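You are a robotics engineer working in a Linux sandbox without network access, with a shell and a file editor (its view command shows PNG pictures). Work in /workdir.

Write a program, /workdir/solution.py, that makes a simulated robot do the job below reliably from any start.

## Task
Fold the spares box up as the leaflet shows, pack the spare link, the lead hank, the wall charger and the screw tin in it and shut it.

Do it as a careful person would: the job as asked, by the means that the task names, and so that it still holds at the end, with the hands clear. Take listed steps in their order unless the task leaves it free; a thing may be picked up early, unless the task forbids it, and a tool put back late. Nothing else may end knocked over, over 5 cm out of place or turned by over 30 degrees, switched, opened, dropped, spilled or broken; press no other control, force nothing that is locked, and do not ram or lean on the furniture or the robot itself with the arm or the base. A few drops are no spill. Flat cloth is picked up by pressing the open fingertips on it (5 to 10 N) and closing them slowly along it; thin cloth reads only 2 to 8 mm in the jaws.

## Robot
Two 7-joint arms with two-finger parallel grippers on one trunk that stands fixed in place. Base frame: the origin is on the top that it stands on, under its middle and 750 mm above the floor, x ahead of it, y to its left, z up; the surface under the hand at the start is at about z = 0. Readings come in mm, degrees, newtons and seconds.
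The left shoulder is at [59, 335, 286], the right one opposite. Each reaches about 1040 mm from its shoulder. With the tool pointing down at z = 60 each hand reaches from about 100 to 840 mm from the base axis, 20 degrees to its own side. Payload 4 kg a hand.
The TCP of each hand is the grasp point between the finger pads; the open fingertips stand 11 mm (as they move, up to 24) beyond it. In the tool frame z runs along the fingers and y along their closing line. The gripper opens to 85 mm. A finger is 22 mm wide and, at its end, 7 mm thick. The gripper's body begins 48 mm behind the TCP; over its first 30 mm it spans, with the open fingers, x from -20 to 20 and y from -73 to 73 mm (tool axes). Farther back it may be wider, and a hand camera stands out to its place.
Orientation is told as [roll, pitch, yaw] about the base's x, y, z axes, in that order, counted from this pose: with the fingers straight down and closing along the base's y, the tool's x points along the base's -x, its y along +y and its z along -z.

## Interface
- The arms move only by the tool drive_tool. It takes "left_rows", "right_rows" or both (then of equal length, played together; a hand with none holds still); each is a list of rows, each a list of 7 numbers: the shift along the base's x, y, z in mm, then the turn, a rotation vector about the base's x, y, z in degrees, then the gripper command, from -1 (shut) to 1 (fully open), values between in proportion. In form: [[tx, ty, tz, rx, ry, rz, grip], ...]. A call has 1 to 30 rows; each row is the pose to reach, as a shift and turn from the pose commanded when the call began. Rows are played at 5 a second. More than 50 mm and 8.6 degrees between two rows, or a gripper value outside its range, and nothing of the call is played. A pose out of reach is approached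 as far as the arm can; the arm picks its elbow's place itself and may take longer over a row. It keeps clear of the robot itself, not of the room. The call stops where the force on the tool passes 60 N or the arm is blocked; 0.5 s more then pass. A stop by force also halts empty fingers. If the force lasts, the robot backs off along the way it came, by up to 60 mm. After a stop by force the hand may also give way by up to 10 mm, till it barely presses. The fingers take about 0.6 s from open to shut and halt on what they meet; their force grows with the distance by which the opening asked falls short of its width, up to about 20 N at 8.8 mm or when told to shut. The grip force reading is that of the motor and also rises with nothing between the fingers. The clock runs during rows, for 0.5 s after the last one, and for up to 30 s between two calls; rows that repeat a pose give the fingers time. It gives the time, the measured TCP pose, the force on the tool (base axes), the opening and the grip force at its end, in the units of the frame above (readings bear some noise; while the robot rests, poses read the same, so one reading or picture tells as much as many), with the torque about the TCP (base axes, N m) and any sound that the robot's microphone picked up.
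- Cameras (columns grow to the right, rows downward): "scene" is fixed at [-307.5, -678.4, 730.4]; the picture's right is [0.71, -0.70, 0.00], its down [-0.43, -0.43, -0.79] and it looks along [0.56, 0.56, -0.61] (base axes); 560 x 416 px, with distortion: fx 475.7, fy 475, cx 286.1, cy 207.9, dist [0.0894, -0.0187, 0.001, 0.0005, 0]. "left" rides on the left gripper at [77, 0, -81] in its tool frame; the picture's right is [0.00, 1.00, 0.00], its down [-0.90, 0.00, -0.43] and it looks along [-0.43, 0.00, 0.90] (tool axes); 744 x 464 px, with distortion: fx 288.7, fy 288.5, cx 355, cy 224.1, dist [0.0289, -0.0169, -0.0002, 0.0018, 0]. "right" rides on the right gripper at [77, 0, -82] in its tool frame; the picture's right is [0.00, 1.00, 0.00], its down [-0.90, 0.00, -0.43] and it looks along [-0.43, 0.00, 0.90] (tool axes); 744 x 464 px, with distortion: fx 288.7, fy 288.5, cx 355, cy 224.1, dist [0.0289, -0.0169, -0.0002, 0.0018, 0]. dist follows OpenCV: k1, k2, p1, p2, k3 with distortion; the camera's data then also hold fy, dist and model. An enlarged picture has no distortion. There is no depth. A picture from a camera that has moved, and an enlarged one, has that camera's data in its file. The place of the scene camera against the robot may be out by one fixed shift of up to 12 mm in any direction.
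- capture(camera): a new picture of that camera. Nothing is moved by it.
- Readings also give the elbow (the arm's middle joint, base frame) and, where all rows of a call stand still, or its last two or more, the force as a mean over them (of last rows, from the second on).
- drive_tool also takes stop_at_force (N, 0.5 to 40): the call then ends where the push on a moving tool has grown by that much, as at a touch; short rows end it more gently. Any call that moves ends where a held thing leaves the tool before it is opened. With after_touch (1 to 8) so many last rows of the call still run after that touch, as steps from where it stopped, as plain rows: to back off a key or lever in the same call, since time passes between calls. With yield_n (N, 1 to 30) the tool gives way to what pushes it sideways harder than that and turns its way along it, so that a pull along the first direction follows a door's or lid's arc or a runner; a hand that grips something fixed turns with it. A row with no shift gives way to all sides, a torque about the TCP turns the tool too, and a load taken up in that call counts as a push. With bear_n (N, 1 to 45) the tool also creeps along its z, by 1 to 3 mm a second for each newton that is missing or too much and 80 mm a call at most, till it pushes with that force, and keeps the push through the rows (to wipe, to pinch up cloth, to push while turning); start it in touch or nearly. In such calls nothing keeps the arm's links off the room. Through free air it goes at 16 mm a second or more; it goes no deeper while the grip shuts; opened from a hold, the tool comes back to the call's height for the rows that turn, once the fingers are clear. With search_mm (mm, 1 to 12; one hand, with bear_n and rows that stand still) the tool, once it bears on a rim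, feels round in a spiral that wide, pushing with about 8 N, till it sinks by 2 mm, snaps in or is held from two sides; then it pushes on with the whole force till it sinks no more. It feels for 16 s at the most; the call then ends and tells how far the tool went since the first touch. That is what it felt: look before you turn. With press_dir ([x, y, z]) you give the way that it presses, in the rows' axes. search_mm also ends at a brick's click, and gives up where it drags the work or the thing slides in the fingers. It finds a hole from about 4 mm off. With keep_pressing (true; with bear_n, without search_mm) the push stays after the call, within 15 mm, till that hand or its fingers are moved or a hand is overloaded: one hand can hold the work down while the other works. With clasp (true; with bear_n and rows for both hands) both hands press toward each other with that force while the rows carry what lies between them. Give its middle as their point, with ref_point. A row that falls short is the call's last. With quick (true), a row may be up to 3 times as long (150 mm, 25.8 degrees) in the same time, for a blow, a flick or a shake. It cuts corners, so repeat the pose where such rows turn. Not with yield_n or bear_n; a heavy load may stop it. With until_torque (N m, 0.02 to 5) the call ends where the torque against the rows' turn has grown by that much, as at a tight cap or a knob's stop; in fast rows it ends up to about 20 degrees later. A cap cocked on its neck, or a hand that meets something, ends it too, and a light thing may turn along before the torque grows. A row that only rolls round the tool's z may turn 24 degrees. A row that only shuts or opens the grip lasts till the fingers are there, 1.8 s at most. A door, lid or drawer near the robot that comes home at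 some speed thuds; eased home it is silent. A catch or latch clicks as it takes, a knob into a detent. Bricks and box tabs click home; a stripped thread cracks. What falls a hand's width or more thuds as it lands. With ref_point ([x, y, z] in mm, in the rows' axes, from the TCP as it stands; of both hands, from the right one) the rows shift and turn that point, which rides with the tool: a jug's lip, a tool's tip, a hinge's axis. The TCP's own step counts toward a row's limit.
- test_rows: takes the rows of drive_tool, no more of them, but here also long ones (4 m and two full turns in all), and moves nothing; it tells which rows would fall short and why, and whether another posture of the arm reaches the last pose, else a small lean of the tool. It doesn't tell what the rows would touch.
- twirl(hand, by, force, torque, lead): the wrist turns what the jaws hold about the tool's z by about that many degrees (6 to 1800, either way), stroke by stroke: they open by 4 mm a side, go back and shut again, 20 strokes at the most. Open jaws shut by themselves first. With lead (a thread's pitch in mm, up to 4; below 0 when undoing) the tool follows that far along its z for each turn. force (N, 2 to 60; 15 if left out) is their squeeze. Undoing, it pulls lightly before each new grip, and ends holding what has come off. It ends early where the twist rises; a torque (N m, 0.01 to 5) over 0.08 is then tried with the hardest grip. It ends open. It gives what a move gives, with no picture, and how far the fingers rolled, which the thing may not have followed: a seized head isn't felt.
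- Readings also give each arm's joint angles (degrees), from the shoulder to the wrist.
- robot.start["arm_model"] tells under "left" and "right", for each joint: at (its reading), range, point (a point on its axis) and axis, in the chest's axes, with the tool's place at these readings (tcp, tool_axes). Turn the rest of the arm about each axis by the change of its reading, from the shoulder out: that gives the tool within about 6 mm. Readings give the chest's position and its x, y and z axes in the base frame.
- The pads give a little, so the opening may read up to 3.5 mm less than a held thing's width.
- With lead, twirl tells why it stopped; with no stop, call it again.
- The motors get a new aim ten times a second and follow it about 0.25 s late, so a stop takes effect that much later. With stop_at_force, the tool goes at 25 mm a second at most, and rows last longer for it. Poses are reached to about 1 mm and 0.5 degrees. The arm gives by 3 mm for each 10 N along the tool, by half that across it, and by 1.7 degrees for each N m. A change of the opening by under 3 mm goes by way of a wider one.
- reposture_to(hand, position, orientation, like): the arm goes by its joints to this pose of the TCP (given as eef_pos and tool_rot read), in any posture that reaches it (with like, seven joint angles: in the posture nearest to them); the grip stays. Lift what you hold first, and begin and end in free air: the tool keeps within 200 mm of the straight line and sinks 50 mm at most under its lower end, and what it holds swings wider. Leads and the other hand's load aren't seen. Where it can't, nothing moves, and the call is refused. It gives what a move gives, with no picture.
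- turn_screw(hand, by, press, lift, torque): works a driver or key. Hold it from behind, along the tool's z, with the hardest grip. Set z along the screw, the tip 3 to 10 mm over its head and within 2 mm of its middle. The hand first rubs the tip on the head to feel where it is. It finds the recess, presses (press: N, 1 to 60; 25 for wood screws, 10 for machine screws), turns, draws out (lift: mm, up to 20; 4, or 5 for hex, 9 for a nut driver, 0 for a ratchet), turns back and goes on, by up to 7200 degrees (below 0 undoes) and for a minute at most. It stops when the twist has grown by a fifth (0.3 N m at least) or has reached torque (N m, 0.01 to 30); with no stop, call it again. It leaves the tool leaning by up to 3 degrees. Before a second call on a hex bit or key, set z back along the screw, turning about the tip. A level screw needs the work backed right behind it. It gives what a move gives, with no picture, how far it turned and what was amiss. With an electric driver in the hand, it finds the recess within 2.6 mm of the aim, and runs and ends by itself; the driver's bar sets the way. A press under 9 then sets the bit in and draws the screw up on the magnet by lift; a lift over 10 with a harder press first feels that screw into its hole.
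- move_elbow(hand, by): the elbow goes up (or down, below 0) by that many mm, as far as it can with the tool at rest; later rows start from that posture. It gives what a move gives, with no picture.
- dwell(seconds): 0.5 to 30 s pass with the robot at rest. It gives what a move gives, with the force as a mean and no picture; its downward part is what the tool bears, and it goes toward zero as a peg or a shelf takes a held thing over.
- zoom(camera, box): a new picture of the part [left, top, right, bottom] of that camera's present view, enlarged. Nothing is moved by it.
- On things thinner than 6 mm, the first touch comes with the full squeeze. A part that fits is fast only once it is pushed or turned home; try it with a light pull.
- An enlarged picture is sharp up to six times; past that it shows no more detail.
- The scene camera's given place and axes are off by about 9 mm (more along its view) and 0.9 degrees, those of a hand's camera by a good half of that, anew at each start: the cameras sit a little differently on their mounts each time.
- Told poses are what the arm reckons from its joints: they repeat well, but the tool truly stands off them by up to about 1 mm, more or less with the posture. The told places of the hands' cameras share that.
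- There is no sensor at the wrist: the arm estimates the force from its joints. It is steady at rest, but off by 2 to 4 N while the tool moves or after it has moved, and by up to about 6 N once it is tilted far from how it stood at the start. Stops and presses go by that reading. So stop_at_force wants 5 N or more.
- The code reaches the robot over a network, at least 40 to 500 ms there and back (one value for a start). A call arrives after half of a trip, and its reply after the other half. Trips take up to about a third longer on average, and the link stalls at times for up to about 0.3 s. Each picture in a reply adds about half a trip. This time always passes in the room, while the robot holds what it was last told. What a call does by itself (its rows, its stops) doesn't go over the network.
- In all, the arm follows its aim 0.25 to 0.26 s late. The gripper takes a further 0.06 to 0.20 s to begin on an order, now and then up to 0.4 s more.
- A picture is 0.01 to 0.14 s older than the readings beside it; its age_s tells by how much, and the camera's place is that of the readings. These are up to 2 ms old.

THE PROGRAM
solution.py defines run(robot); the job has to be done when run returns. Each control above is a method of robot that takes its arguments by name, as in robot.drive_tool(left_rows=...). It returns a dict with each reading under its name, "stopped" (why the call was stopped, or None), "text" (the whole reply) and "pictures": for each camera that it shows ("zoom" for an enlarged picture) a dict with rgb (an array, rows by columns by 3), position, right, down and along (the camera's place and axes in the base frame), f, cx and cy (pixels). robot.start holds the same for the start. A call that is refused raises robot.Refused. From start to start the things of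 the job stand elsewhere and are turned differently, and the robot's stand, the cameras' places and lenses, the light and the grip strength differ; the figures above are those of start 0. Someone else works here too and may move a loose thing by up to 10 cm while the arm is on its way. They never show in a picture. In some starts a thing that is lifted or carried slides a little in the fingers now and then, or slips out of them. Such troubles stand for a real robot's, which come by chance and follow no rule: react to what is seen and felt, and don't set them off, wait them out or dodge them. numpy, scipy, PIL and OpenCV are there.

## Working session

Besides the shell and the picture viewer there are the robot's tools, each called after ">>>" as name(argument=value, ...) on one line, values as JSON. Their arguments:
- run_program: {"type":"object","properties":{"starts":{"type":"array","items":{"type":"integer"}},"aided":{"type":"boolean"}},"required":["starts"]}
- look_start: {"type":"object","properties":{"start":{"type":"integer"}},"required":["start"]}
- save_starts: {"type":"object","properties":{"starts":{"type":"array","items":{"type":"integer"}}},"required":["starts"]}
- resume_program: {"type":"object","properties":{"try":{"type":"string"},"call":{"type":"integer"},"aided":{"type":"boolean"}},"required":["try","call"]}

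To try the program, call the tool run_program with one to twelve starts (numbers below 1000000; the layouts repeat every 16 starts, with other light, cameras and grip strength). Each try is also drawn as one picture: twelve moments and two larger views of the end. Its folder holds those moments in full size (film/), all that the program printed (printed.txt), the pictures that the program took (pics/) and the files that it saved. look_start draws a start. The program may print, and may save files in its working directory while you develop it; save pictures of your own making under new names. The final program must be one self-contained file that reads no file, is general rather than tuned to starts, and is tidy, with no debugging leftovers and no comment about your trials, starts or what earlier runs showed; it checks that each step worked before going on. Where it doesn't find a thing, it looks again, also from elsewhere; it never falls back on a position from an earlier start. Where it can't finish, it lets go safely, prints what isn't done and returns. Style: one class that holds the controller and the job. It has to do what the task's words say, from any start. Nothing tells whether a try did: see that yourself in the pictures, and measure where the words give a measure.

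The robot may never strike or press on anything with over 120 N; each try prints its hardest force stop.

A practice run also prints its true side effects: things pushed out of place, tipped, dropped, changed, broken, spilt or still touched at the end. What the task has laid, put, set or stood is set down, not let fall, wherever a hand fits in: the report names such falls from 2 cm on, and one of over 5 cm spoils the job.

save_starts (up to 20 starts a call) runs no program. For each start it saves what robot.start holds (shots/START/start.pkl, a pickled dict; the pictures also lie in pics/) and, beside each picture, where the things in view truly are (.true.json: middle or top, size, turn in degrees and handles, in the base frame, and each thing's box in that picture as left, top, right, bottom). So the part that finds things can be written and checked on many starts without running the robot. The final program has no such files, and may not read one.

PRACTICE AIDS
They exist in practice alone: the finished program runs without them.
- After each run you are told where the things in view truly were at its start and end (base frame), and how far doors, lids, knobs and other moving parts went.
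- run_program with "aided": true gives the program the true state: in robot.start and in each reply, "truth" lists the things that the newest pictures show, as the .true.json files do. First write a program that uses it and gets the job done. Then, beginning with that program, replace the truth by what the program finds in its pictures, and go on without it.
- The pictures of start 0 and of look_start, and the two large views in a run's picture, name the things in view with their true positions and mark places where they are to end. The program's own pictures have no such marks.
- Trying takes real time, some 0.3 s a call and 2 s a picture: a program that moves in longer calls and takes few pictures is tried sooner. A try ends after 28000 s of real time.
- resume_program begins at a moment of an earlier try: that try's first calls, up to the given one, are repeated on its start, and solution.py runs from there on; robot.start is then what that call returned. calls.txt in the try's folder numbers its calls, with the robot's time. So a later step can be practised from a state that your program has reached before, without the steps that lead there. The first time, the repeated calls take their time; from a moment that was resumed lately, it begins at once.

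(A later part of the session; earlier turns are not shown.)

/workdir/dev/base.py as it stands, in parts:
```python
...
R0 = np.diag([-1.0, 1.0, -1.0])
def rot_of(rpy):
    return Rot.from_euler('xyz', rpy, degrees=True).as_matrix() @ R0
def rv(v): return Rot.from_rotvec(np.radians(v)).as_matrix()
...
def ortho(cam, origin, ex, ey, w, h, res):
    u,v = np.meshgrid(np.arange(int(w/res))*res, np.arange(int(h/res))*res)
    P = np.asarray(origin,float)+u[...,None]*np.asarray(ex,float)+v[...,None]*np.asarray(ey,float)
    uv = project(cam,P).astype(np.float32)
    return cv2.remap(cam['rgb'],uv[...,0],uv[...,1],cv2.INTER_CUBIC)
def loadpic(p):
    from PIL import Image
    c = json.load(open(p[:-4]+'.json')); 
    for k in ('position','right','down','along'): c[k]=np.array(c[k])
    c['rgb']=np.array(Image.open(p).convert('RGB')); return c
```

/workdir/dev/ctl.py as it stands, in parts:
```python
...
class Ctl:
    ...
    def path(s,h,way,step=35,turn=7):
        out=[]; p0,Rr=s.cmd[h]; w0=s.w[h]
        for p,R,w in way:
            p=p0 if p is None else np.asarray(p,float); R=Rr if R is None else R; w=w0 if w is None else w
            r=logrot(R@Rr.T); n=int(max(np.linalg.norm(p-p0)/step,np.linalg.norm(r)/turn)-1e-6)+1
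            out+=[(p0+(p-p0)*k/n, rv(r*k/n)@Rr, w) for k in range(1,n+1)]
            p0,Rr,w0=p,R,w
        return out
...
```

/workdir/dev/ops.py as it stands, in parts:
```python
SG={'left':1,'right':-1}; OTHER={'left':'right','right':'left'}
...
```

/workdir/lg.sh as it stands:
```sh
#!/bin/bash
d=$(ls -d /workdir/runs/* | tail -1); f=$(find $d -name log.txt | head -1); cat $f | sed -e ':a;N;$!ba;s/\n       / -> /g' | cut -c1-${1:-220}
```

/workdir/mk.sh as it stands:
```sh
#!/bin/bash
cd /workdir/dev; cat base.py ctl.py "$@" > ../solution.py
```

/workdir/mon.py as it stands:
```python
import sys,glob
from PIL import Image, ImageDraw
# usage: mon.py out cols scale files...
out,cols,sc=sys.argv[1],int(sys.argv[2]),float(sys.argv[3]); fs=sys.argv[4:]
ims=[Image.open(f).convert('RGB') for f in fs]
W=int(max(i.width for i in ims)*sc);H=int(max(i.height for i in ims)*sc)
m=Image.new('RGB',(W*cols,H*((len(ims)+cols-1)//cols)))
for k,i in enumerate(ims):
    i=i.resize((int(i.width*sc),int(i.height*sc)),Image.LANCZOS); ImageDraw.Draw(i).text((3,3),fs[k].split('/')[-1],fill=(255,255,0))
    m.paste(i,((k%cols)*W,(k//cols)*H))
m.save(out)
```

>>> run_program(starts=[7], aided=true)

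```text
start 7: the program ran to its end; ended at 47 s after 71 calls; force stops 0; side effects: none; picture: runs/014_start7/film.png
truly, at the start (base frame, mm): spares box middle [188.0, 3.0, 2.0], turned -80.0 degrees; spare link middle [84.0, 209.0, 8.0], turned -21.0 degrees; spares box inside top [189.0, 3.0, 3.0], turned -80.0 degrees; lead hank middle [200.0, 197.0, 11.0], turned -1.0 degrees; wall charger middle [36.0, -210.0, 11.0], turned -76.0 degrees; box leaflet middle [358.0, -408.0, 133.0], turned -90.0 degrees; spares box left lid wing middle [337.0, 135.0, 2.0], turned to 0.0 degrees (shut 90.0, open 0.0); spares box lid flap middle [427.0, 43.0, 2.0], turned to 0.0 degrees (shut 90.0, open 0.0); spares box right lid wing middle [372.0, -74.0, 2.0], turned to 0.0 degrees (shut 90.0, open 0.0); spares box lid middle [352.0, 30.0, 2.0], turned to -0.0 degrees (shut 90.0, open 0.0); spares box right back ear middle [291.0, -97.0, 2.0], turned to 0.0 degrees (shut 90.0, open 0.0); spares box left back ear middle [252.0, 130.0, 2.0], turned to 0.0 degrees (shut 90.0, open 0.0); spares box back wall middle [272.0, 17.0, 2.0], turned to -0.0 degrees (shut 90.0, open 0.0); spares box right side middle [207.0, -112.0, 2.0], turned to 0.0 degrees (shut 90.0, open 0.0); spares box left side middle [169.0, 117.0, 2.0], turned to 0.0 degrees (shut 90.0, open 0.0)
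truly, at the end (base frame, mm): spares box middle [188.0, 3.0, 2.0], turned -80.0 degrees; spare link middle [84.0, 209.0, 8.0], turned -21.0 degrees; spares box inside top [189.0, 3.0, 3.0], turned -80.0 degrees; lead hank middle [200.0, 197.0, 11.0], turned -1.0 degrees; wall charger middle [36.0, -210.0, 11.0], turned -76.0 degrees; box leaflet middle [358.0, -408.0, 133.0], turned -90.0 degrees; spares box left lid wing middle [337.0, 135.0, 2.0], turned to 0.0 degrees (shut 90.0, open 0.0); spares box left back ear middle [252.0, 130.0, 2.0], turned to 0.0 degrees (shut 90.0, open 0.0); spares box right back ear middle [291.0, -97.0, 2.0], turned to 0.0 degrees (shut 90.0, open 0.0); spares box right lid wing middle [372.0, -74.0, 2.0], turned to 0.0 degrees (shut 90.0, open 0.0); spares box right side middle [207.0, -112.0, 2.0], turned to 0.0 degrees (shut 90.0, open 0.0); spares box left side middle [169.0, 117.0, 2.0], turned to 0.0 degrees (shut 90.0, open 0.0); spares box lid middle [352.0, 30.0, 2.0], turned to -0.0 degrees (shut 90.0, open 0.0); spares box lid flap middle [427.0, 43.0, 2.0], turned to 0.0 degrees (shut 90.0, open 0.0); spares box back wall middle [272.0, 17.0, 2.0], turned to -0.0 degrees (shut 90.0, open 0.0); spares box right front ear middle [121.0, -126.0, 2.0], turned to 0.0 degrees (shut 90.0, open 0.0)
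truly, parts that move: spares box left lid wing turns from 90 (shut) to 0 (open) degrees: 0 at the start, 0 to 0 on the way, 0 at the end; spares box lid flap turns from 90 (shut) to 0 (open) degrees: 0 at the start, 0 to 0 on the way, 0 at the end; spares box right lid wing turns from 90 (shut) to 0 (open) degrees: 0 at the start, 0 to 0 on the way, 0 at the end; spares box lid turns from 90 (shut) to 0 (open) degrees: -0 at the start, -0 to -0 on the way, -0 at the end; spares box right back ear turns from 90 (shut) to 0 (open) degrees: 0 at the start, 0 to 0 on the way, 0 at the end; spares box left back ear turns from 90 (shut) to 0 (open) degrees: 0 at the start, 0 to 0 on the way, 0 at the end; spares box back wall turns from 90 (shut) to 0 (open) degrees: -0 at the start, -0 to -0 on the way, -0 at the end; spares box right side turns from 90 (shut) to 0 (open) degrees: 0 at the start, 0 to 0 on the way, 0 at the end
```

```bash
cd /workdir; ./lg.sh 330; ls runs/014_start7/pics; python3 mon.py /tmp/m0.png 2 1.0 $(ls runs/014_start7/pics/*right.png | tail -4)
```

```text
   1.1  | r p[ 396.4 -233.7  381.8] e[0.4 0.  0.3] F[ 1.9 -2.  -1.6] w85.3 g0.2 
   3.1  | l p[299.7 170.  259.9] e[-0.3  0.  -0.1] F[ 0.4  0.7 -0.5] w0.0 g18.9 
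   5.1  | r p[ 299.6 -109.8  330.1] e[-0.4  0.2  0.1] F[ 1.1 -2.4 -0.6] w85.3 g0.0 
   9.3  | r p[300.  -39.8 250.4] e[0.  0.2 0.4] F[ 0.1 -0.1  0. ] w85.3 g0.0 
  13.2  | l p[300.  169.9 259.9] e[ 0.  -0.1 -0.1] F[-0.8 -0.6 -1.3] w0.0 g18.2 
  15.3  | l p[299.9 169.8 260.4] e[-0.1 -0.2  0.4] F[-0.9 -1.3 -1.3] w85.3 g0.1 
  16.4  | l p[299.9 169.8 260.4] e[-0.1 -0.2  0.4] F[-1.  -0.5 -1.1] w85.3 g0.1 
  20.3  | l p[299.8 169.3 260.1] e[-0.2 -0.7  0.1] F[-1.3  0.2 -0.6] w85.3 g0.1 
  24.8  | r p[ 300.  -199.5  300.2] e[0.  0.5 0.2] F[ 1.  -1.5  1.9] w85.3 g0.0 
  26.2  | l p[329.6 230.8 250.1] e[-0.4  0.8  0.1] F[ 1.2 -0.7 -0.1] w84.7 g0.0 
right 10 218 0 every row is in reach
right 10 218 90 every row is in reach
right 10 218 180 right hand would fall short: row 1, 2, 3 (row 1: joint 6, 7 at its end (1 is at the shoulder); short by 57.0 mm and 43.0 degrees; another posture of the arm reaches the last pose)
right 10 218 -90 right hand would fall short: row 2, 3 (row 2: the arm would meet the other arm; short by 68.0 mm and 0.0 degrees; no clear posture reaches the last pose from here; it does with the tool turned by [15.0, 0.0, 0.0] degrees about the base axes)
right 60 195 0 every row is in reach
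right 60 195 90 every row is in reach
right 60 195 180 right hand would fall short: row 1, 2, 3 (row 1: joint 6, 7 at its end (1 is at the shoulder); short by 57.0 mm and 43.0 degrees; another posture of the arm reaches the last pose)
right 60 195 -90 right hand would fall short: row 2, 3 (row 2: the arm would meet the other arm; short by 33.0 mm and 0.0 degrees; no clear posture reaches the last pose from here; it does with the tool turned by [11.0, 11.0, 0.0] degrees about the base axes)
right 85 248 0 right hand would fall short: row 2, 3 (row 2: the arm would meet the robot's body; short by 45.0 mm and 0.0 degrees; no clear posture reaches the last pose from here)
right 85 248 90 right hand would fall short: row 2, 3 (row 2: the arm would meet the other arm; short by 37.0 mm and 0.0 degrees; no clear posture reaches the last pose from here; it does with the tool turned by [15.0, 0.0, 0.0] degrees about the base axes)
right 85 248 180 right hand would fall short: row 1, 2, 3 (row 1: joint 6, 7 at its end (1 is at the shoulder); short by 57.0 mm and 43.0 degrees; no clear posture reaches the last pose from here)
right 85 248 -90 right hand would fall short: row 2, 3 (row 2: the arm would meet the other arm; short by 70.0 mm and 0.0 degrees; no clear posture reaches the last pose from here; it does with the tool turned by [21.0, 21.0, 0.0] degrees about the base axes)
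right 137 220 0 right hand would fall short: row 2 (row 2: the arm would meet the other arm; short by 3.0 mm and 0.0 degrees; another posture of the arm reaches the last pose)
right 137 220 90 every row is in reach
right 137 220 180 right hand would fall short: row 1, 2, 3 (row 1: joint 6, 7 at its end (1 is at the shoulder); short by 57.0 mm and 43.0 degrees; another posture of the arm reaches the last pose)
right 137 220 -90 right hand would fall short: row 2, 3 (row 2: the arm would meet the other arm; short by 17.0 mm and 0.0 degrees; no clear posture reaches the last pose from here; it does with the tool turned by [11.0, 11.0, 0.0] degrees about the base axes)
right 10 160 0 every row is in reach
right 10 160 90 every row is in reach
right 10 160 180 right hand would fall short: row 1, 2, 3 (row 1: joint 6, 7 at its end (1 is at the shoulder); short by 57.0 mm and 43.0 degrees; another posture of the arm reaches the last pose)
right 10 160 -90 every row is in reach
right 150 260 0 right hand would fall short: row 2, 3 (row 2: the arm would meet the other arm; short by 37.0 mm and 0.0 degrees; no clear posture reaches the last pose from here; it does with the tool turned by [11.0, 11.0, 0.0] degrees about the base axes)
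right 150 260 90 every row is in reach
right 150 260 180 right hand would fall short: row 1, 2, 3 (row 1: joint 6, 7 at its end (1 is at the shoulder); short by 57.0 mm and 43.0 degrees; another posture of the arm reaches the last pose)
right 150 260 -90 right hand would fall short: row 2, 3 (row 2: the arm would meet the other arm; short by 36.0 mm and 0.0 degrees; no clear posture reaches the last pose from here; it does with the tool turned by [11.0, 11.0, 0.0] degrees about the base axes)
right 250 220 0 right hand would fall short: row 2, 3 (row 2: the arm would meet the other arm; short by 68.0 mm and 0.0 degrees; no clear posture reaches the last pose from here; it does with the tool turned by [15.0, 0.0, 0.0] degrees about the base axes)
right 250 220 90 right hand would fall short: row 2, 3 (row 2: the arm would meet the other arm; short by 68.0 mm and 0.0 degrees; no clear posture reaches the last pose from here; it does with the tool turned by [0.0, -15.0, 0.0] degrees about the base axes)
right 250 220 180 right hand would fall short: row 1, 2, 3 (row 1: joint 6, 7 at its end (1 is at the shoulder); short by 57.0 mm and 43.0 degrees; no clear posture reaches the last pose from here; it does with the tool turned by [15.0, 0.0, 0.0] degrees about the base axes)
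right 250 220 -90 right hand would fall short: row 2, 3 (row 2: the arm would meet the other arm; short by 68.0 mm and 0.0 degrees; no clear posture reaches the last pose from here; it does with the tool turned by [15.0, 0.0, 0.0] degrees about the base axes)
  37.0  | r p[ 330.3 -229.9  249.3] e[ 0.3  0.1 -0.7] F[1.3 0.3 0.1] w85.3 g0.0 
left 10 -218 0 every row is in reach
left 10 -218 90 left hand would fall short: row 2, 3 (row 2: the arm would meet the other arm; short by 63.0 mm and 0.0 degrees; no clear posture reaches the last pose from here; it does with the tool turned by [0.0, -15.0, 0.0] degrees about the base axes)
left 10 -218 180 every row is in reach
left 10 -218 -90 every row is in reach
left 60 -195 0 every row is in reach
left 60 -195 90 left hand would fall short: row 2, 3 (row 2: the arm would meet the other arm; short by 28.0 mm and 0.0 degrees; no clear posture reaches the last pose from here; it does with the tool turned by [-11.0, -11.0, 0.0] degrees about the base axes)
left 60 -195 180 every row is in reach
left 60 -195 -90 every row is in reach
left 85 -248 0 left hand would fall short: row 2, 3 (row 2: the arm would meet the robot's body; short by 45.0 mm and 0.0 degrees; no clear posture reaches the last pose from here)
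left 85 -248 90 left hand would fall short: row 2, 3 (row 2: the arm would meet the other arm; short by 70.0 mm and 0.0 degrees; no clear posture reaches the last pose from here; it does with the tool turned by [-21.0, 21.0, 0.0] degrees about the base axes)
left 85 -248 180 left hand would fall short: row 2, 3 (row 2: the arm would meet the robot's body; short by 43.0 mm and 0.0 degrees; no clear posture reaches the last pose from here)
left 85 -248 -90 left hand would fall short: row 2, 3 (row 2: the arm would meet the other arm; short by 34.0 mm and 0.0 degrees; no clear posture reaches the last pose from here; it does with the tool turned by [-15.0, 0.0, 0.0] degrees about the base axes)
left 137 -220 0 every row is in reach
left 137 -220 90 left hand would fall short: row 2, 3 (row 2: the arm would meet the other arm; short by 17.0 mm and 0.0 degrees; no clear posture reaches the last pose from here; it does with the tool turned by [-11.0, -11.0, 0.0] degrees about the base axes)
left 137 -220 180 every row is in reach
left 137 -220 -90 every row is in reach
left 10 -160 0 every row is in reach
left 10 -160 90 every row is in reach
left 10 -160 180 every row is in reach
left 10 -160 -90 every row is in reach
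left 150 -260 0 left hand would fall short: row 2, 3 (row 2: the arm would meet the other arm; short by 36.0 mm and 0.0 degrees; no clear posture reaches the last pose from here; it does with the tool turned by [-15.0, 0.0, 0.0] degrees about the base axes)
left 150 -260 90 left hand would fall short: row 2, 3 (row 2: the arm would meet the other arm; short by 40.0 mm and 0.0 degrees; no clear posture reaches the last pose from here; it does with the tool turned by [-15.0, 0.0, 0.0] degrees about the base axes)
left 150 -260 180 left hand would fall short: row 3 (row 3: the arm would meet the other arm; short by 11.0 mm and 0.0 degrees; another posture of the arm reaches the last pose)
left 150 -260 -90 every row is in reach
left 250 -220 0 left hand would fall short: row 2, 3 (row 2: the arm would meet the other arm; short by 68.0 mm and 0.0 degrees; no clear posture reaches the last pose from here; it does with the tool turned by [-15.0, 0.0, 0.0] degrees about the base axes)
left 250 -220 90 left hand would fall short: row 2, 3 (row 2: the arm would meet the other arm; short by 68.0 mm and 0.0 degrees; no clear posture reaches the last pose from here; it does with the tool turned by [0.0, -15.0, 0.0] degrees about the base axes)
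left 250 -220 180 left hand would fall short: row 2, 3 (row 2: the arm would meet the other arm; short by 68.0 mm and 0.0 degrees; no clear posture reaches the last pose from here; it does with the tool turned by [11.0, -11.0, 0.0] degrees about the base axes)
left 250 -220 -90 left hand would fall short: row 2, 3 (row 2: the arm would meet the other arm; short by 68.0 mm and 0.0 degrees; no clear posture reaches the last pose from here; it does with the tool turned by [11.0, -11.0, 0.0] degrees about the base axes)
000_left.json
000_left.png
000_right.json
000_right.png
000_scene.json
000_scene.png
006_right.json
006_right.png
009_right.json
009_right.png
012_right.json
012_right.png
015_right.json
015_right.png
```

View /tmp/m0.png

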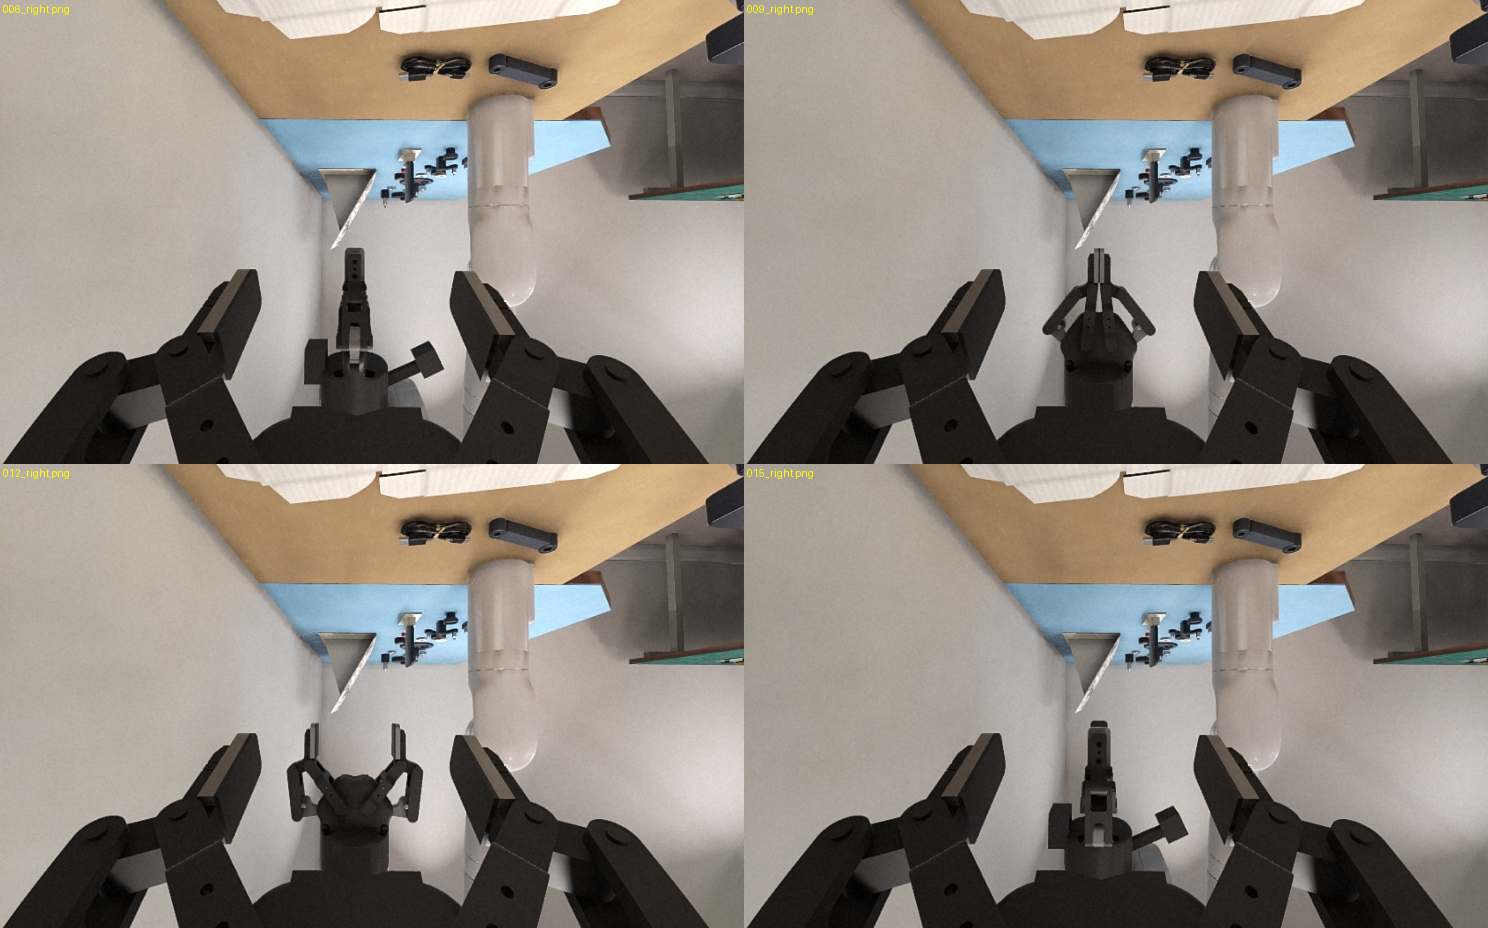

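```bash
cd /workdir; python3 - <<'E'
import sys; sys.path.insert(0,'dev')
from base import *
ims=[]
for n in ('006','009','012'):
    c=loadpic(f'runs/014_start7/pics/{n}_right.png')
    im=ortho(c,[180,170,260+170],[1,0,0],[0,0,-1],240,210,0.4)
    im=(255*(im/255.)**0.55).astype(np.uint8).copy()
    for k in range(-120,121,20):
        x=int((k+120)/0.4); cv2.line(im,(x,0),(x,600),(255,0,0) if k==0 else (90,140,255),1); cv2.putText(im,str(k),(x+2,12),0,0.35,(255,0,0))
    for k in range(-40,171,20):
        y=int((170-k)/0.4); cv2.line(im,(0,y),(600,y),(255,0,0) if k==0 else (90,140,255),1); cv2.putText(im,str(k),(2,y-2),0,0.35,(255,0,0))
    ims.append(im)
cv2.imwrite('/tmp/a.png',np.hstack(ims)[...,::-1])
E
```

```text
(no output)
```

View /tmp/a.png

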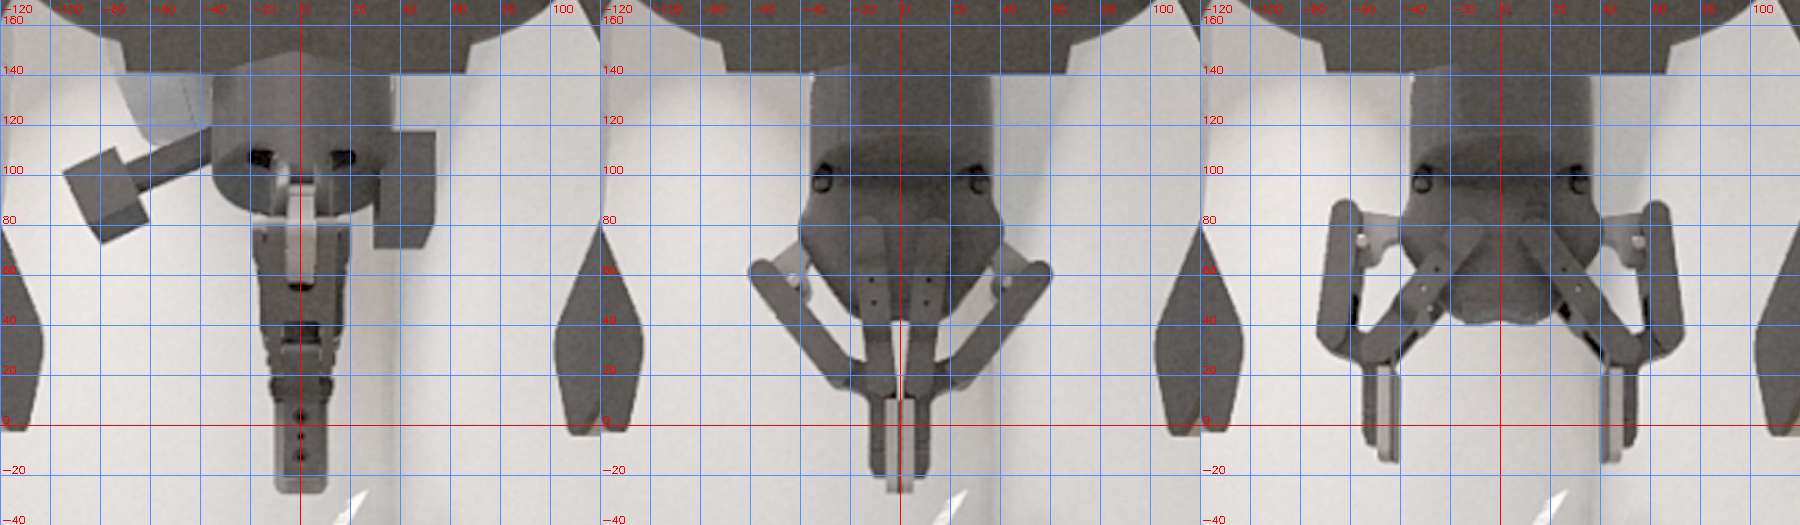

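```bash
cd /workdir; cat > dev/ctl2.py <<'E'
np.set_printoptions(suppress=True,precision=1,linewidth=200)
HANDS=('left','right'); SG={'left':1,'right':-1}; OTHER={'left':'right','right':'left'}
sd=lambda a:np.sin(np.radians(a)); cd=lambda a:np.cos(np.radians(a))
def unit(v): v=np.asarray(v,float); return v/np.linalg.norm(v)
def tip_len(w): return 11+np.sqrt(57.5**2-(min(w,85)/2-5.6)**2)-44.1
def logrot(R): return np.degrees(Rot.from_matrix(R).as_rotvec())
def print(*a):
    import builtins
    with open('log.txt','a') as f: builtins.print(*a,file=f)
# pose: x y z yaw lean_x lean_y opening ; lean = direction in which the wrist leans, degrees
def axes(q): return rv([-q[5],q[4],0])@rv([0,0,q[3]])@R0
def spheres(q):
    w=q[6]; f=w/85; t=tip_len(w)
    S=[(0,0,-105,40),(0,0,-145,46),(0,0,-190,47),(0,0,-235,47),(0,0,-280,48),(0,0,-320,52),(-40,0,-85,22),(-40,0,-108,22),(80,0,-93,24),(52,0,-108,12)]
    for g in (1,-1):
        S+=[(0,g*(w/2+4),t-11,11),(0,g*(w/2+4),t-30,12),(0,g*15,-65,25),(55,g*25,-160,28)]
        a=np.array([20+42*f,-22-18*f]); b=np.array([52+10*f,-62-20*f])
        S+=[(0,g*p[0],p[1],15) for p in (a,(a+b)/2,b)]
    S=np.array(S,float)
    return np.column_stack([q[:3]+S[:,:3]@axes(q).T,S[:,3]])
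def gap(A,B): return (np.linalg.norm(A[:,None,:3]-B[None,:,:3],axis=2)-A[:,None,3]-B[None,:,3]).min()
def reach(h,q): return np.linalg.norm(q[:3]-309.5*axes(q)[:,2]-[60,330*SG[h],286])
class Ctl:
    O=np.zeros(3); A=0.; d=1
    def __init__(s, robot):
        s.robot=robot; s.st=robot.start; s.cmd={h:np.array([0,0,0,0,0,0,85.]) for h in HANDS}; s.truth={}; s.quiet=False
        for h in HANDS: s.sync(h); s.cmd[h][6]=float(np.clip(s.st[h+'_gripper_width'],0,85))
        s.note(s.st)
    def resume(s,yaws):
        for h,y in zip(HANDS,yaws): s.cmd[h][3]=y; s.sync(h)
    def note(s,r):
        for t in r.get('truth') or []: s.truth[t['name'].replace('spares box ','')]=t
    def pos(s,h): return np.array(s.st[h+'_eef_pos'])
    def force(s,h): return np.array(s.st[h+'_wrist_force'])
    def sync(s,h):
        R=rot_of(s.st[h+'_tool_rot']); up=-R[:,2]
        lean=np.degrees(np.arccos(np.clip(up[2],-1,1)))*up[:2]/max(np.linalg.norm(up[:2]),1e-9)
        M=rv([lean[1],-lean[0],0])@R@R0.T; old=s.cmd[h]
        yaw=old[3]+(np.degrees(np.arctan2(M[1,0],M[0,0]))-old[3]+180)%360-180
        s.cmd[h]=np.array([*s.pos(h),yaw,*lean,old[6]])
    def rows(s,h,poses):
        q0=s.cmd[h]; Rr=axes(q0)
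        return [[float(x) for x in [*(q[:3]-q0[:3]),*logrot(axes(q)@Rr.T),np.clip(q[6]/42.5-1,-1,1)]] for q in poses]
    def path(s,h,way,step=35,turn=7.5):
        out=[]; q0=s.cmd[h]
        for q in way:
            q=np.array(q,float); D=q-q0
            n=int(max(np.linalg.norm(D[:3])/step,np.linalg.norm(D[3:6])/turn)-1e-6)+1
            for k in range(1,n+1): out.append(np.append(q0[:6]+D[:6]*k/n,q[6]))
            q0=q
        return out
    def play(s,ways,tag='',step=35,**kw):
        paths={h:s.path(h,w,step) for h,w in ways.items()}
        n=max(len(p) for p in paths.values())
        paths={h:p+[p[-1]]*(n-len(p)) for h,p in paths.items()}
        allp={h:paths.get(h,[s.cmd[h]]*n) for h in HANDS}
        g=min(gap(spheres(a),spheres(b)) for a,b in zip(allp['left'],allp['right']))
        rr=min(reach(h,q) for h,p in paths.items() for q in p)
        if g<8 or rr<256: print('   !! gap %.0f reach %.0f'%(g,rr))
        for i in range(0,n,20):
            r=s.robot.drive_tool(**{h+'_rows':s.rows(h,p[i:i+20]) for h,p in paths.items()},**kw); s.st=r
            for h,p in paths.items(): s.cmd[h]=p[i:i+20][-1]
            if i+20>=n or r['stopped'] or 'short by' in r['text']: s.log(tag,paths)
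            if 'short by' in r['text']:
                for h in paths: s.sync(h)
                raise RuntimeError('short')
            if r['stopped']:
                for h in paths: s.sync(h)
                if 'stop_at_force' not in kw: raise RuntimeError(r['stopped'])
                return r['stopped']
    def go(s,h,*way,tag='',step=35,**kw): return s.play({h:way},tag,step,**kw)
    def at(s,h,**kw):
        q=s.cmd[h].copy()
        for k,v in kw.items():
            if k[0]=='d': q['xyz'.index(k[1])]+=v
            else: q[['x','y','z','yaw','lx','ly','w'].index(k)]=v
        return q
    SHORT={'left side':'SL','right side':'SR','left front ear':'eLF','right front ear':'eRF','left back ear':'eLB','right back ear':'eRB','front wall':'h1','wall top':'h2','inner wall':'h3','back wall':'BW','lid':'lid','lid flap':'flap','left lid wing':'WL','right lid wing':'WR'}
    def angles(s):
        return {s.SHORT.get(t['name'].replace('spares box ',''),t['name']):t['now'] for t in (s.st.get('truth') or []) if 'now' in t and t['name'].startswith('spares box')}
    last={}
    def log(s,tag,hands=HANDS):
        r=s.st; s.note(r); a=s.angles()
        ch=' '.join('%s=%.0f'%(k,v) for k,v in a.items() if abs(v-s.last.get(k,0))>1.4 and not s.last.__setitem__(k,v))
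        b=s.truth.get('spares box')
        if b and not np.allclose(s.last.get('box',0),b['centre']+[b['yaw'],b['tilt']],atol=1.1):
            s.last['box']=b['centre']+[b['yaw'],b['tilt']]; ch+=' box'+str(s.last['box'])
        f=lambda v:'('+','.join('%.1f'%x for x in v)+')'; g=lambda v:'('+','.join('%.0f'%x for x in v)+')'
        print('%5.0f %s'%(r['time'],tag),*['| %s p%s e%s F%s w%.0f g%.0f el%s'%(h[0],g(s.loc(s.pos(h))),f(s.vec(s.pos(h)-s.cmd[h][:3])),g(s.vec(s.force(h))),r[h+'_gripper_width'],r[h+'_grip_force'],g(r[h+'_elbow'])) for h in hands],r['stopped'] or '',*[l for l in r['text'].split('\n') if any(k in l for k in('sound','short','heard','click'))],'>>',ch)
    @property
    def B(s): return rv([0,0,s.A])
    def loc(s,p): return (np.asarray(p)-s.O)@s.B
    def vec(s,v): return np.asarray(v)@s.B
    def W(s,p): return s.O+s.B@np.array(p,float)
    def look(s,c):
        r=s.robot.capture(camera=c); s.st={**s.st,**r}; s.note(r); return r['pictures'][c]
    def frame(s):
        s.note(s.st)
        L={'spares box':(0,0),'back wall':(66.6,0),'front wall':(-66.6,0),'left side':(0,96.45),'right side':(0,-96.45)}
        for n,q,par in (('lid',(104.5,0),['back wall']),('lid flap',(227.5,0),['back wall','lid']),('left lid wing',(166.3,92),['back wall','lid']),('right lid wing',(166.3,-92),['back wall','lid'])):
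            if all(k in s.truth and abs(s.truth[k]['now'])<4 for k in par): L[n]=q
        now={t['name'].replace('spares box ','') for t in s.st['truth']}
        ks=[k for k in L if k in now]
        A=np.array([L[k] for k in ks],float); P=np.array([s.truth[k].get('pivot',s.truth[k]['centre'])[:2] for k in ks])
        a=np.degrees(np.angle((((P-P.mean(0))@[1,1j])*np.conj((A-A.mean(0))@[1,1j])).sum()))
        s.O=np.append(P.mean(0)-rv([0,0,a])[:2,:2]@A.mean(0),0)
        s.d=1 if abs(a)<90 else -1; s.A=(a+90)%180-90
        print('frame',s.O,round(s.A,2),s.d,len(ks))
    def q(s,tip,yaw,lean=(0,0),w=0,side=None):
        """pose whose fingertips' middle (or the pad on the given side) is at tip; all in the work frame"""
        q=np.array([0,0,0,yaw+s.A,*(s.B[:2,:2]@lean),w],float); R=axes(q)
        off=0 if side is None else np.sign(s.vec(R[:,1])[:2]@side)*w/2
        q[:3]=s.W(tip)-R@[0,off,tip_len(w)]
        return q
E
cat > dev/ops2.py <<'E'
HS,LS=96.45,38.3
class Ops(Ctl):
    def over(s,h,q,z=100):
        a=s.cmd[h].copy(); b=np.array(q); top=max(z,q[2]); way=[]
        if a[2]<top-1: a[2]=top; way.append(a)
        b[2]=top
        return way+[b,q]
    def park(s,h,x=290,y=190,z=200):
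        s.go(h,*s.over(h,np.array([x,SG[h]*y,z,0,0,0,85.]),z)[:-1],tag='park')
    def hold(s,h,a,b,yaw=0,lean=(0,0),z=-7):
        Q=lambda z:s.q([a,b,z],yaw,lean)
        s.go(h,*s.over(h,Q(12)),*[Q(k) for k in (6,1,-3,z)],tag='hold')
    def lift(s,h,z=100): s.go(h,s.at(h,z=z),tag='up')
    def fold(s,h,P,n,L,yaw,top=137,w=70,lean=4.1,bite=6,r=None,verbose=True):
        P=np.array(P,float); n=np.array(n,float); z0=-0.8
        Q=lambda x,z:s.q([*(P+n*x),z],yaw,n*lean,w,n)
        s.go(h,*s.over(h,Q(L-8,9)),Q(L+5,7),Q(L+5,3),Q(L+5,z0),Q(L+5,z0),tag='down')
        s.go(h,*[Q(L+k,z0) for k in (2,0,-2,-4,-bite)],tag='press')
        s.go(h,*[Q((L-bite)*cd(a),z0+(L-3)*sd(a)) for a in (4,10,17,24,31,38,45)],tag='lift')
        r=r or 0.72*L
        z1=z0+(L-3)*sd(45)
        s.go(h,*[Q((L-bite)*cd(45)*k,z1+(r-z1)*(1-k)) for k in (0.8,0.6,0.4,0.2)],Q(1.5,r),tag='push')
        pt=lambda a:Q(r*cd(a)+1.5*sd(a),1.5+r*sd(a)-1.5*cd(a))
        s.go(h,*[pt(a) for a in np.linspace(100,top,6)],tag='over')
        s.go(h,*[pt(a) for a in np.linspace(top-15,85,4)],Q(18,r),Q(20,r+22),tag='off')
    def side(s,h,a,**kw):
        g=SG[h]; s.fold(h,(a,g*HS),(0,g),LS,0,**kw)
    def carry(s,h,a,b,O,A,yaw=0,w=40,n=None):
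        g=np.sign(b)
        s.go(h,*s.over(h,s.q([a,b+7*g,12],yaw,w=w)),tag='straddle')
        s.go(h,s.q([a,b+3*g,12],yaw,w=20),s.q([a,b,12],yaw),s.q([a,b,12],yaw),tag='pinch')
        s.O=np.append(O,0); s.A=A
        s.go(h,s.q([a,b,12],yaw),step=15,tag='slide')
        s.go(h,s.q([a,b+3*g,12],yaw,w=20),s.q([a,b+7*g,12],yaw,w=w),s.q([a,b+7*g,14],yaw,w=w),s.q([a,b+7*g,60],yaw,w=w),tag='free')
    def ear(s,h,e,end=118,lean=(0,0),yaw=0):
        g=SG[h]; lean=np.array(lean,float)
        def Q(ph,r,z=14):
            q=s.q([e*(63.2+r*cd(ph)),g*(105-r*sd(ph)),28.],yaw,lean)
            R=axes(q); q[:3]+=R[:,2]*(28-z)/-R[2,2]; return q
        s.go(h,*s.over(h,Q(-42,38)),tag='ear down')
        s.go(h,*[Q(ph,35) for ph in (*range(-30,106,15),end)],tag='ear')
        s.go(h,*[Q(ph,35) for ph in (90,70,50,35)],tag='ear off')
    def start_view(s):
        s.go('right',s.at('right',dz=40))
        s.go('left',[260,0,330,0,-22,0,85]); s.look('left'); s.go('left',[260,130,200,0,0,0,85])
        s.frame()
E
cat > dev/e6.py <<'E'
def run(robot):
    c=Ops(robot); c.start_view()
    c.hold('right',-5,-50)
    c.side('left',45)
    c.lift('right'); c.park('right',y=130,z=300)
    c.carry('left',30,HS,(220,15),0); c.frame()
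    c.hold('left',5,55)
    c.side('right',45); c.frame()
    c.ear('right',1)
    c.lift('left'); c.hold('left',35,55)
    c.ear('right',-1,lean=(0,10))
    c.lift('right'); c.lift('left'); c.go('left',c.q([35,110,80],0))
    c.hold('right',30,-60); c.frame()
    c.ear('left',1)
    c.ear('left',-1,lean=(0,-12))
    c.lift('left'); c.lift('right'); c.frame()
E
sed -i 's/base.py ctl.py/base.py ctl2.py ops2.py/' mk.sh; ./mk.sh e6.py; python3 - <<'E'
import sys; sys.path.insert(0,'dev')
from base import *
a=rv([0,22,0])@R0; print(a[:,2])
E
```

```text
[-0.37460659  0.         -0.92718385]
```

```bash
cd /workdir; sed -i 's/\[260,0,330,0,-22,0,85\]/[260,0,330,0,22,0,85]/' dev/ops2.py; ./mk.sh e6.py; cat > lg.sh <<'E'
#!/bin/bash
d=$(ls -d /workdir/runs/* | tail -1); f=$(find $d -name log.txt | head -1); cat $f | cut -c1-${1:-220}; tail -3 $d/printed.txt
E
```

```text
(no output)
```

>>> run_program(starts=[9], aided=true)

```text
start 9: the program ran to its end; ended at 87 s after 44 calls; force stops 0; side effects: none; picture: runs/015_start9/film.png
truly, at the start (base frame, mm): spares box middle [200.0, -16.0, 2.0], turned -96.0 degrees; spare link middle [132.0, 222.0, 8.0], turned 3.0 degrees; spares box inside top [201.0, -16.0, 3.0], turned -96.0 degrees; lead hank middle [270.0, 171.0, 11.0], turned -3.0 degrees; wall charger middle [55.0, -198.0, 11.0], turned -120.0 degrees; screw tin middle [130.0, -263.0, 9.0], turned -68.0 degrees; box leaflet middle [368.0, -372.0, 133.0], turned -87.0 degrees; spares box right lid wing middle [357.0, -139.0, 2.0], turned to 0.0 degrees (shut 90.0, open 0.0); spares box left lid wing middle [379.0, 72.0, 2.0], turned to 0.0 degrees (shut 90.0, open 0.0); spares box left back ear middle [296.0, 90.0, 2.0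], turned to 0.0 degrees (shut 90.0, open 0.0); spares box right back ear middle [272.0, -140.0, 2.0], turned to 0.0 degrees (shut 90.0, open 0.0); spares box lid flap middle [441.0, -41.0, 2.0], turned to 0.0 degrees (shut 90.0, open 0.0); spares box lid middle [365.0, -33.0, 2.0], turned to -0.0 degrees (shut 90.0, open 0.0); spares box back wall middle [285.0, -25.0, 2.0], turned to -0.0 degrees (shut 90.0, open 0.0); spares box left side middle [212.0, 99.0, 2.0], turned to 0.0 degrees (shut 90.0, open 0.0); spares box right side middle [188.0, -131.0, 2.0], turned to 0.0 degrees (shut 90.0, open 0.0)
truly, at the end (base frame, mm): spares box middle [200.0, -16.0, 2.0], turned -96.0 degrees; spare link middle [132.0, 222.0, 8.0], turned 3.0 degrees; spares box inside top [202.0, -17.0, 3.0], turned -96.0 degrees; lead hank middle [270.0, 171.0, 11.0], turned -3.0 degrees; wall charger middle [55.0, -198.0, 11.0], turned -120.0 degrees; screw tin middle [130.0, -263.0, 9.0], turned -68.0 degrees; spares box left front ear middle [126.0, 107.0, 5.0], turned to -0.0 degrees (shut 90.0, open 0.0); spares box right side middle [188.0, -131.0, 2.0], turned to 0.2 degrees (shut 90.0, open 0.0); spares box right back ear middle [272.0, -140.0, 2.0], turned to 0.2 degrees (shut 90.0, open 0.0); spares box back wall middle [285.0, -25.0, 2.0], turned to 0.0 degrees (shut 90.0, open 0.0); spares box front wall middle [115.0, -8.0, 2.0], turned to 0.0 degrees (shut 90.0, open 0.0); spares box wall top middle [92.0, -5.0, 2.0], turned to -0.0 degrees (shut 90.0, open 0.0); spares box inner wall middle [70.0, -3.0, 2.0], turned to -0.0 degrees (shut 90.0, open 0.0); spares box left side middle [212.0, 98.0, 5.0], turned to 9.2 degrees (shut 90.0, open 0.0); spares box right front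 ear middle [102.0, -122.0, 2.0], turned to 0.0 degrees (shut 90.0, open 0.0); spares box right lid wing middle [357.0, -139.0, 2.0], turned to -0.0 degrees (shut 90.0, open 0.0)
truly, parts that move: spares box right lid wing turns from 90 (shut) to 0 (open) degrees: 0 at the start, 0 to 0 on the way, -0 at the end; spares box left lid wing turns from 90 (shut) to 0 (open) degrees: 0 at the start, 0 to 0 on the way, 0 at the end; spares box left back ear turns from 90 (shut) to 0 (open) degrees: 0 at the start, 0 to 0 on the way, 0 at the end; spares box right back ear turns from 90 (shut) to 0 (open) degrees: 0 at the start, 0 to 0.2 on the way, 0.2 at the end; spares box lid flap turns from 90 (shut) to 0 (open) degrees: 0 at the start, 0 to 0 on the way, -0 at the end; spares box lid turns from 90 (shut) to 0 (open) degrees: -0 at the start, -0.1 to -0 on the way, -0.1 at the end; spares box back wall turns from 90 (shut) to 0 (open) degrees: -0 at the start, -0 to 0.2 on the way, 0 at the end; spares box left side turns from 90 (shut) to 0 (open) degrees: 0 at the start, 0 to 9.2 on the way, 9.2 at the end
```

```bash
cd /workdir; ./lg.sh
```

```text
    1  | r p(412,-201,373) e(-0.5,-0.1,0.1) F(1,-1,-1) w85 g0 el(178,-411,682)  >>  box[200.0, -16.0, 2.0, -96.0, 0]
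    3  | l p(260,-0,330) e(-0.4,-0.3,0.0) F(1,1,-1) w85 g0 el(242,280,662)  >> 
    6  | l p(260,130,200) e(0.3,-0.2,0.0) F(-1,0,-0) w85 g0 el(118,333,703)  >> 
frame [199.8 -16.    0. ] -6.06 1 7
   10 hold | r p(-6,-51,27) e(-1.0,-0.9,9.5) F(-2,-3,28) w0 g30 el(250,-171,626)  >> 
   13 down | l p(45,106,18) e(-0.1,-0.3,0.3) F(-1,-0,4) w70 g0 el(264,195,628)  >> 
   14 press | l p(45,100,18) e(-0.3,5.0,-0.5) F(1,8,3) w72 g4 el(264,191,627)  >> 
   16 lift | l p(44,85,43) e(-0.5,-0.3,-0.3) F(-0,2,-0) w70 g0 el(255,211,639)  >> SL=9
   18 push | l p(44,64,47) e(-0.5,0.0,0.2) F(-1,2,-0) w70 g0 el(254,204,637)  >> 
   !! gap 3 reach 339
   20 over | l p(45,43,40) e(-0.3,-0.5,-0.4) F(-0,1,0) w70 g0 el(256,185,629)  >> 
   22 off | l p(45,82,68) e(-0.0,-0.3,0.1) F(-1,1,-1) w70 g0 el(246,237,652)  >> 
   24 up | r p(-5,-50,100) e(-0.0,-0.1,-0.1) F(0,0,-0) w0 g21 el(236,-250,660)  >> 
   26 park | r p(102,-104,300) e(0.4,-0.6,0.0) F(-1,0,-0) w85 g0 el(89,-353,705)  >> 
   28 straddle | l p(30,103,34) e(-0.5,-0.7,-0.4) F(-1,0,1) w40 g0 el(250,197,637)  >> 
   29 pinch | l p(30,97,36) e(-0.3,0.3,-0.3) F(-1,1,1) w0 g29 el(249,195,637)  >> 
   30 slide | l p(29,96,37) e(-0.6,-0.2,0.5) F(-0,-0,-1) w0 g30 el(249,214,644)  >> 
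   32 free | l p(30,103,83) e(0.5,-0.2,0.4) F(1,0,-1) w40 g0 el(223,267,669)  >> 
frame [199.8 -16.    0. ] -6.06 1 7
   35 hold | l p(5,54,26) e(-0.1,-0.6,8.6) F(-3,4,26) w0 g30 el(239,156,625)  >> 
   !! gap 30 reach 253
   38 down | r p(45,-106,19) e(-0.2,-0.2,1.0) F(1,0,4) w70 g0 el(236,-186,640)  >> 
   !! gap 30 reach 255
   40 press | r p(44,-100,18) e(-1.2,-4.9,0.4) F(-1,-7,3) w71 g3 el(243,-188,637)  >> 
   42 lift | r p(45,-86,44) e(0.0,-0.3,0.6) F(0,1,0) w70 g0 el(250,-232,648)  >> 
   44 push | r p(45,-64,46) e(-0.0,0.3,-0.5) F(1,-0,-1) w70 g0 el(256,-228,644)  >> 
   !! gap 5 reach 297
   46 over | r p(45,-44,40) e(-0.2,-0.1,0.3) F(0,-0,-1) w70 g0 el(261,-212,636)  >> 
   48 off | r p(45,-83,68) e(-0.3,-0.4,0.1) F(-1,-0,-1) w70 g0 el(244,-265,659)  >> 
frame [200. -16.   0.] -5.99 1 6
   49 ear down | r p(92,-131,38) e(0.3,-0.4,0.4) F(-0,-0,0) w0 g31 el(284,-276,638)  >> 
   52 ear | r p(46,-74,38) e(-0.5,0.4,-0.0) F(-0,0,1) w0 g32 el(269,-220,634)  >> 
   54 ear off | r p(91,-85,38) e(-0.5,-0.3,0.3) F(0,-1,-0) w0 g32 el(294,-254,627)  >> 
   55 up | l p(4,55,99) e(-0.5,0.2,-0.9) F(-1,0,-1) w0 g32 el(218,225,662)  >> 
   57 hold | l p(35,55,26) e(-0.1,-0.1,8.6) F(-3,5,26) w0 g31 el(259,168,619)  >> 
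   60 ear down | r p(-92,-129,38) e(-0.5,-0.8,0.1) F(1,-0,-1) w0 g31 el(197,-141,636)  >> 
   !! gap 6 reach 266
   63 ear | r p(-47,-73,38) e(-0.3,-0.8,-0.1) F(-0,0,0) w0 g32 el(241,-149,620)  >> 
   65 ear off | r p(-92,-83,38) e(-0.1,-0.0,0.3) F(-1,-1,-1) w0 g32 el(210,-130,624)  >> 
   66 up | r p(-92,-84,100) e(-0.5,-0.9,0.3) F(0,-0,-1) w0 g32 el(204,-196,658)  >> 
   67 up | l p(35,54,100) e(-0.4,-0.6,-0.2) F(-0,-0,-1) w0 g32 el(233,229,656)  >> 
   68  | l p(35,110,104) e(0.1,-0.3,0.2) F(-0,-1,1) w0 g32 el(221,270,670)  >> 
   71 hold | r p(30,-60,26) e(0.1,-0.3,9.3) F(-2,-3,28) w0 g30 el(263,-192,627)  >> 
frame [200.  -16.7   0. ] -5.8 1 7
   72 ear down | l p(92,130,38) e(0.1,-0.3,-0.2) F(1,-1,2) w0 g33 el(288,242,629)  >> 
   76 ear | l p(47,74,38) e(-0.2,-0.1,-0.1) F(1,-1,0) w0 g32 el(260,191,629)  >> 
   77 ear off | l p(93,85,37) e(0.7,-0.3,-0.8) F(-1,-1,-0) w0 g32 el(288,214,620)  >> 
   80 ear down | l p(-92,128,38) e(-1.0,-0.0,0.6) F(-0,-1,0) w0 g33 el(186,135,637)  >> 
   !! gap -3 reach 291
   83 ear | l p(-47,72,37) e(0.3,0.1,-0.3) F(-3,-0,-1) w0 g32 el(220,128,618)  >> 
   !! gap 7 reach 328
   84 ear off | l p(-92,83,37) e(-0.4,0.3,-0.3) F(1,-0,1) w0 g32 el(188,118,626)  >> 
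   86 up | l p(-92,83,100) e(-0.5,-0.3,0.5) F(-1,-0,-2) w0 g32 el(181,180,660)  >> 
   87 up | r p(30,-59,100) e(0.2,0.1,0.1) F(0,-1,1) w0 g32 el(239,-268,661)  >> 
frame [200. -16.   0.] -5.99 1 6
```

```bash
cd /workdir; cat > dev/e7.py <<'E'
def trial(s,h,P,n,L,yaw,w=70,lean=4.1,bite=6,z0=-0.8,angs=(4,8,12,17,24,31,38,45)):
    P=np.array(P,float); n=np.array(n,float)
    Q=lambda x,z:s.q([*(P+n*x),z],yaw,n*lean,w,n)
    s.go(h,*s.over(h,Q(L-8,9),z=50),Q(L+5,7),Q(L+5,3),Q(L+5,z0),Q(L+5,z0),tag='down')
    s.go(h,*[Q(L+k,z0) for k in np.linspace(2,-bite,6)],tag='press %s'%bite)
    for a in angs: s.go(h,Q((L-bite)*cd(a),z0+(L-3)*sd(a)),tag='  lift%d'%a)
    s.go(h,Q(L,20),Q(L+8,15),tag='rel')
def run(robot):
    c=Ops(robot); c.start_view()
    c.hold('right',0,-60,z=-11)
    for b in (4,6,9): trial(c,'left',(45,HS),(0,1),LS,0,bite=b,angs=(4,8,12))
    trial(c,'left',(45,HS),(0,1),LS,0,bite=12)
    c.lift('left'); c.lift('right')
    c.hold('right',140,-50,z=-11); c.frame()
    trial(c,'left',(180,92),(0,1),28,0,bite=12)
E
./mk.sh e7.py
```

```text
(no output)
```

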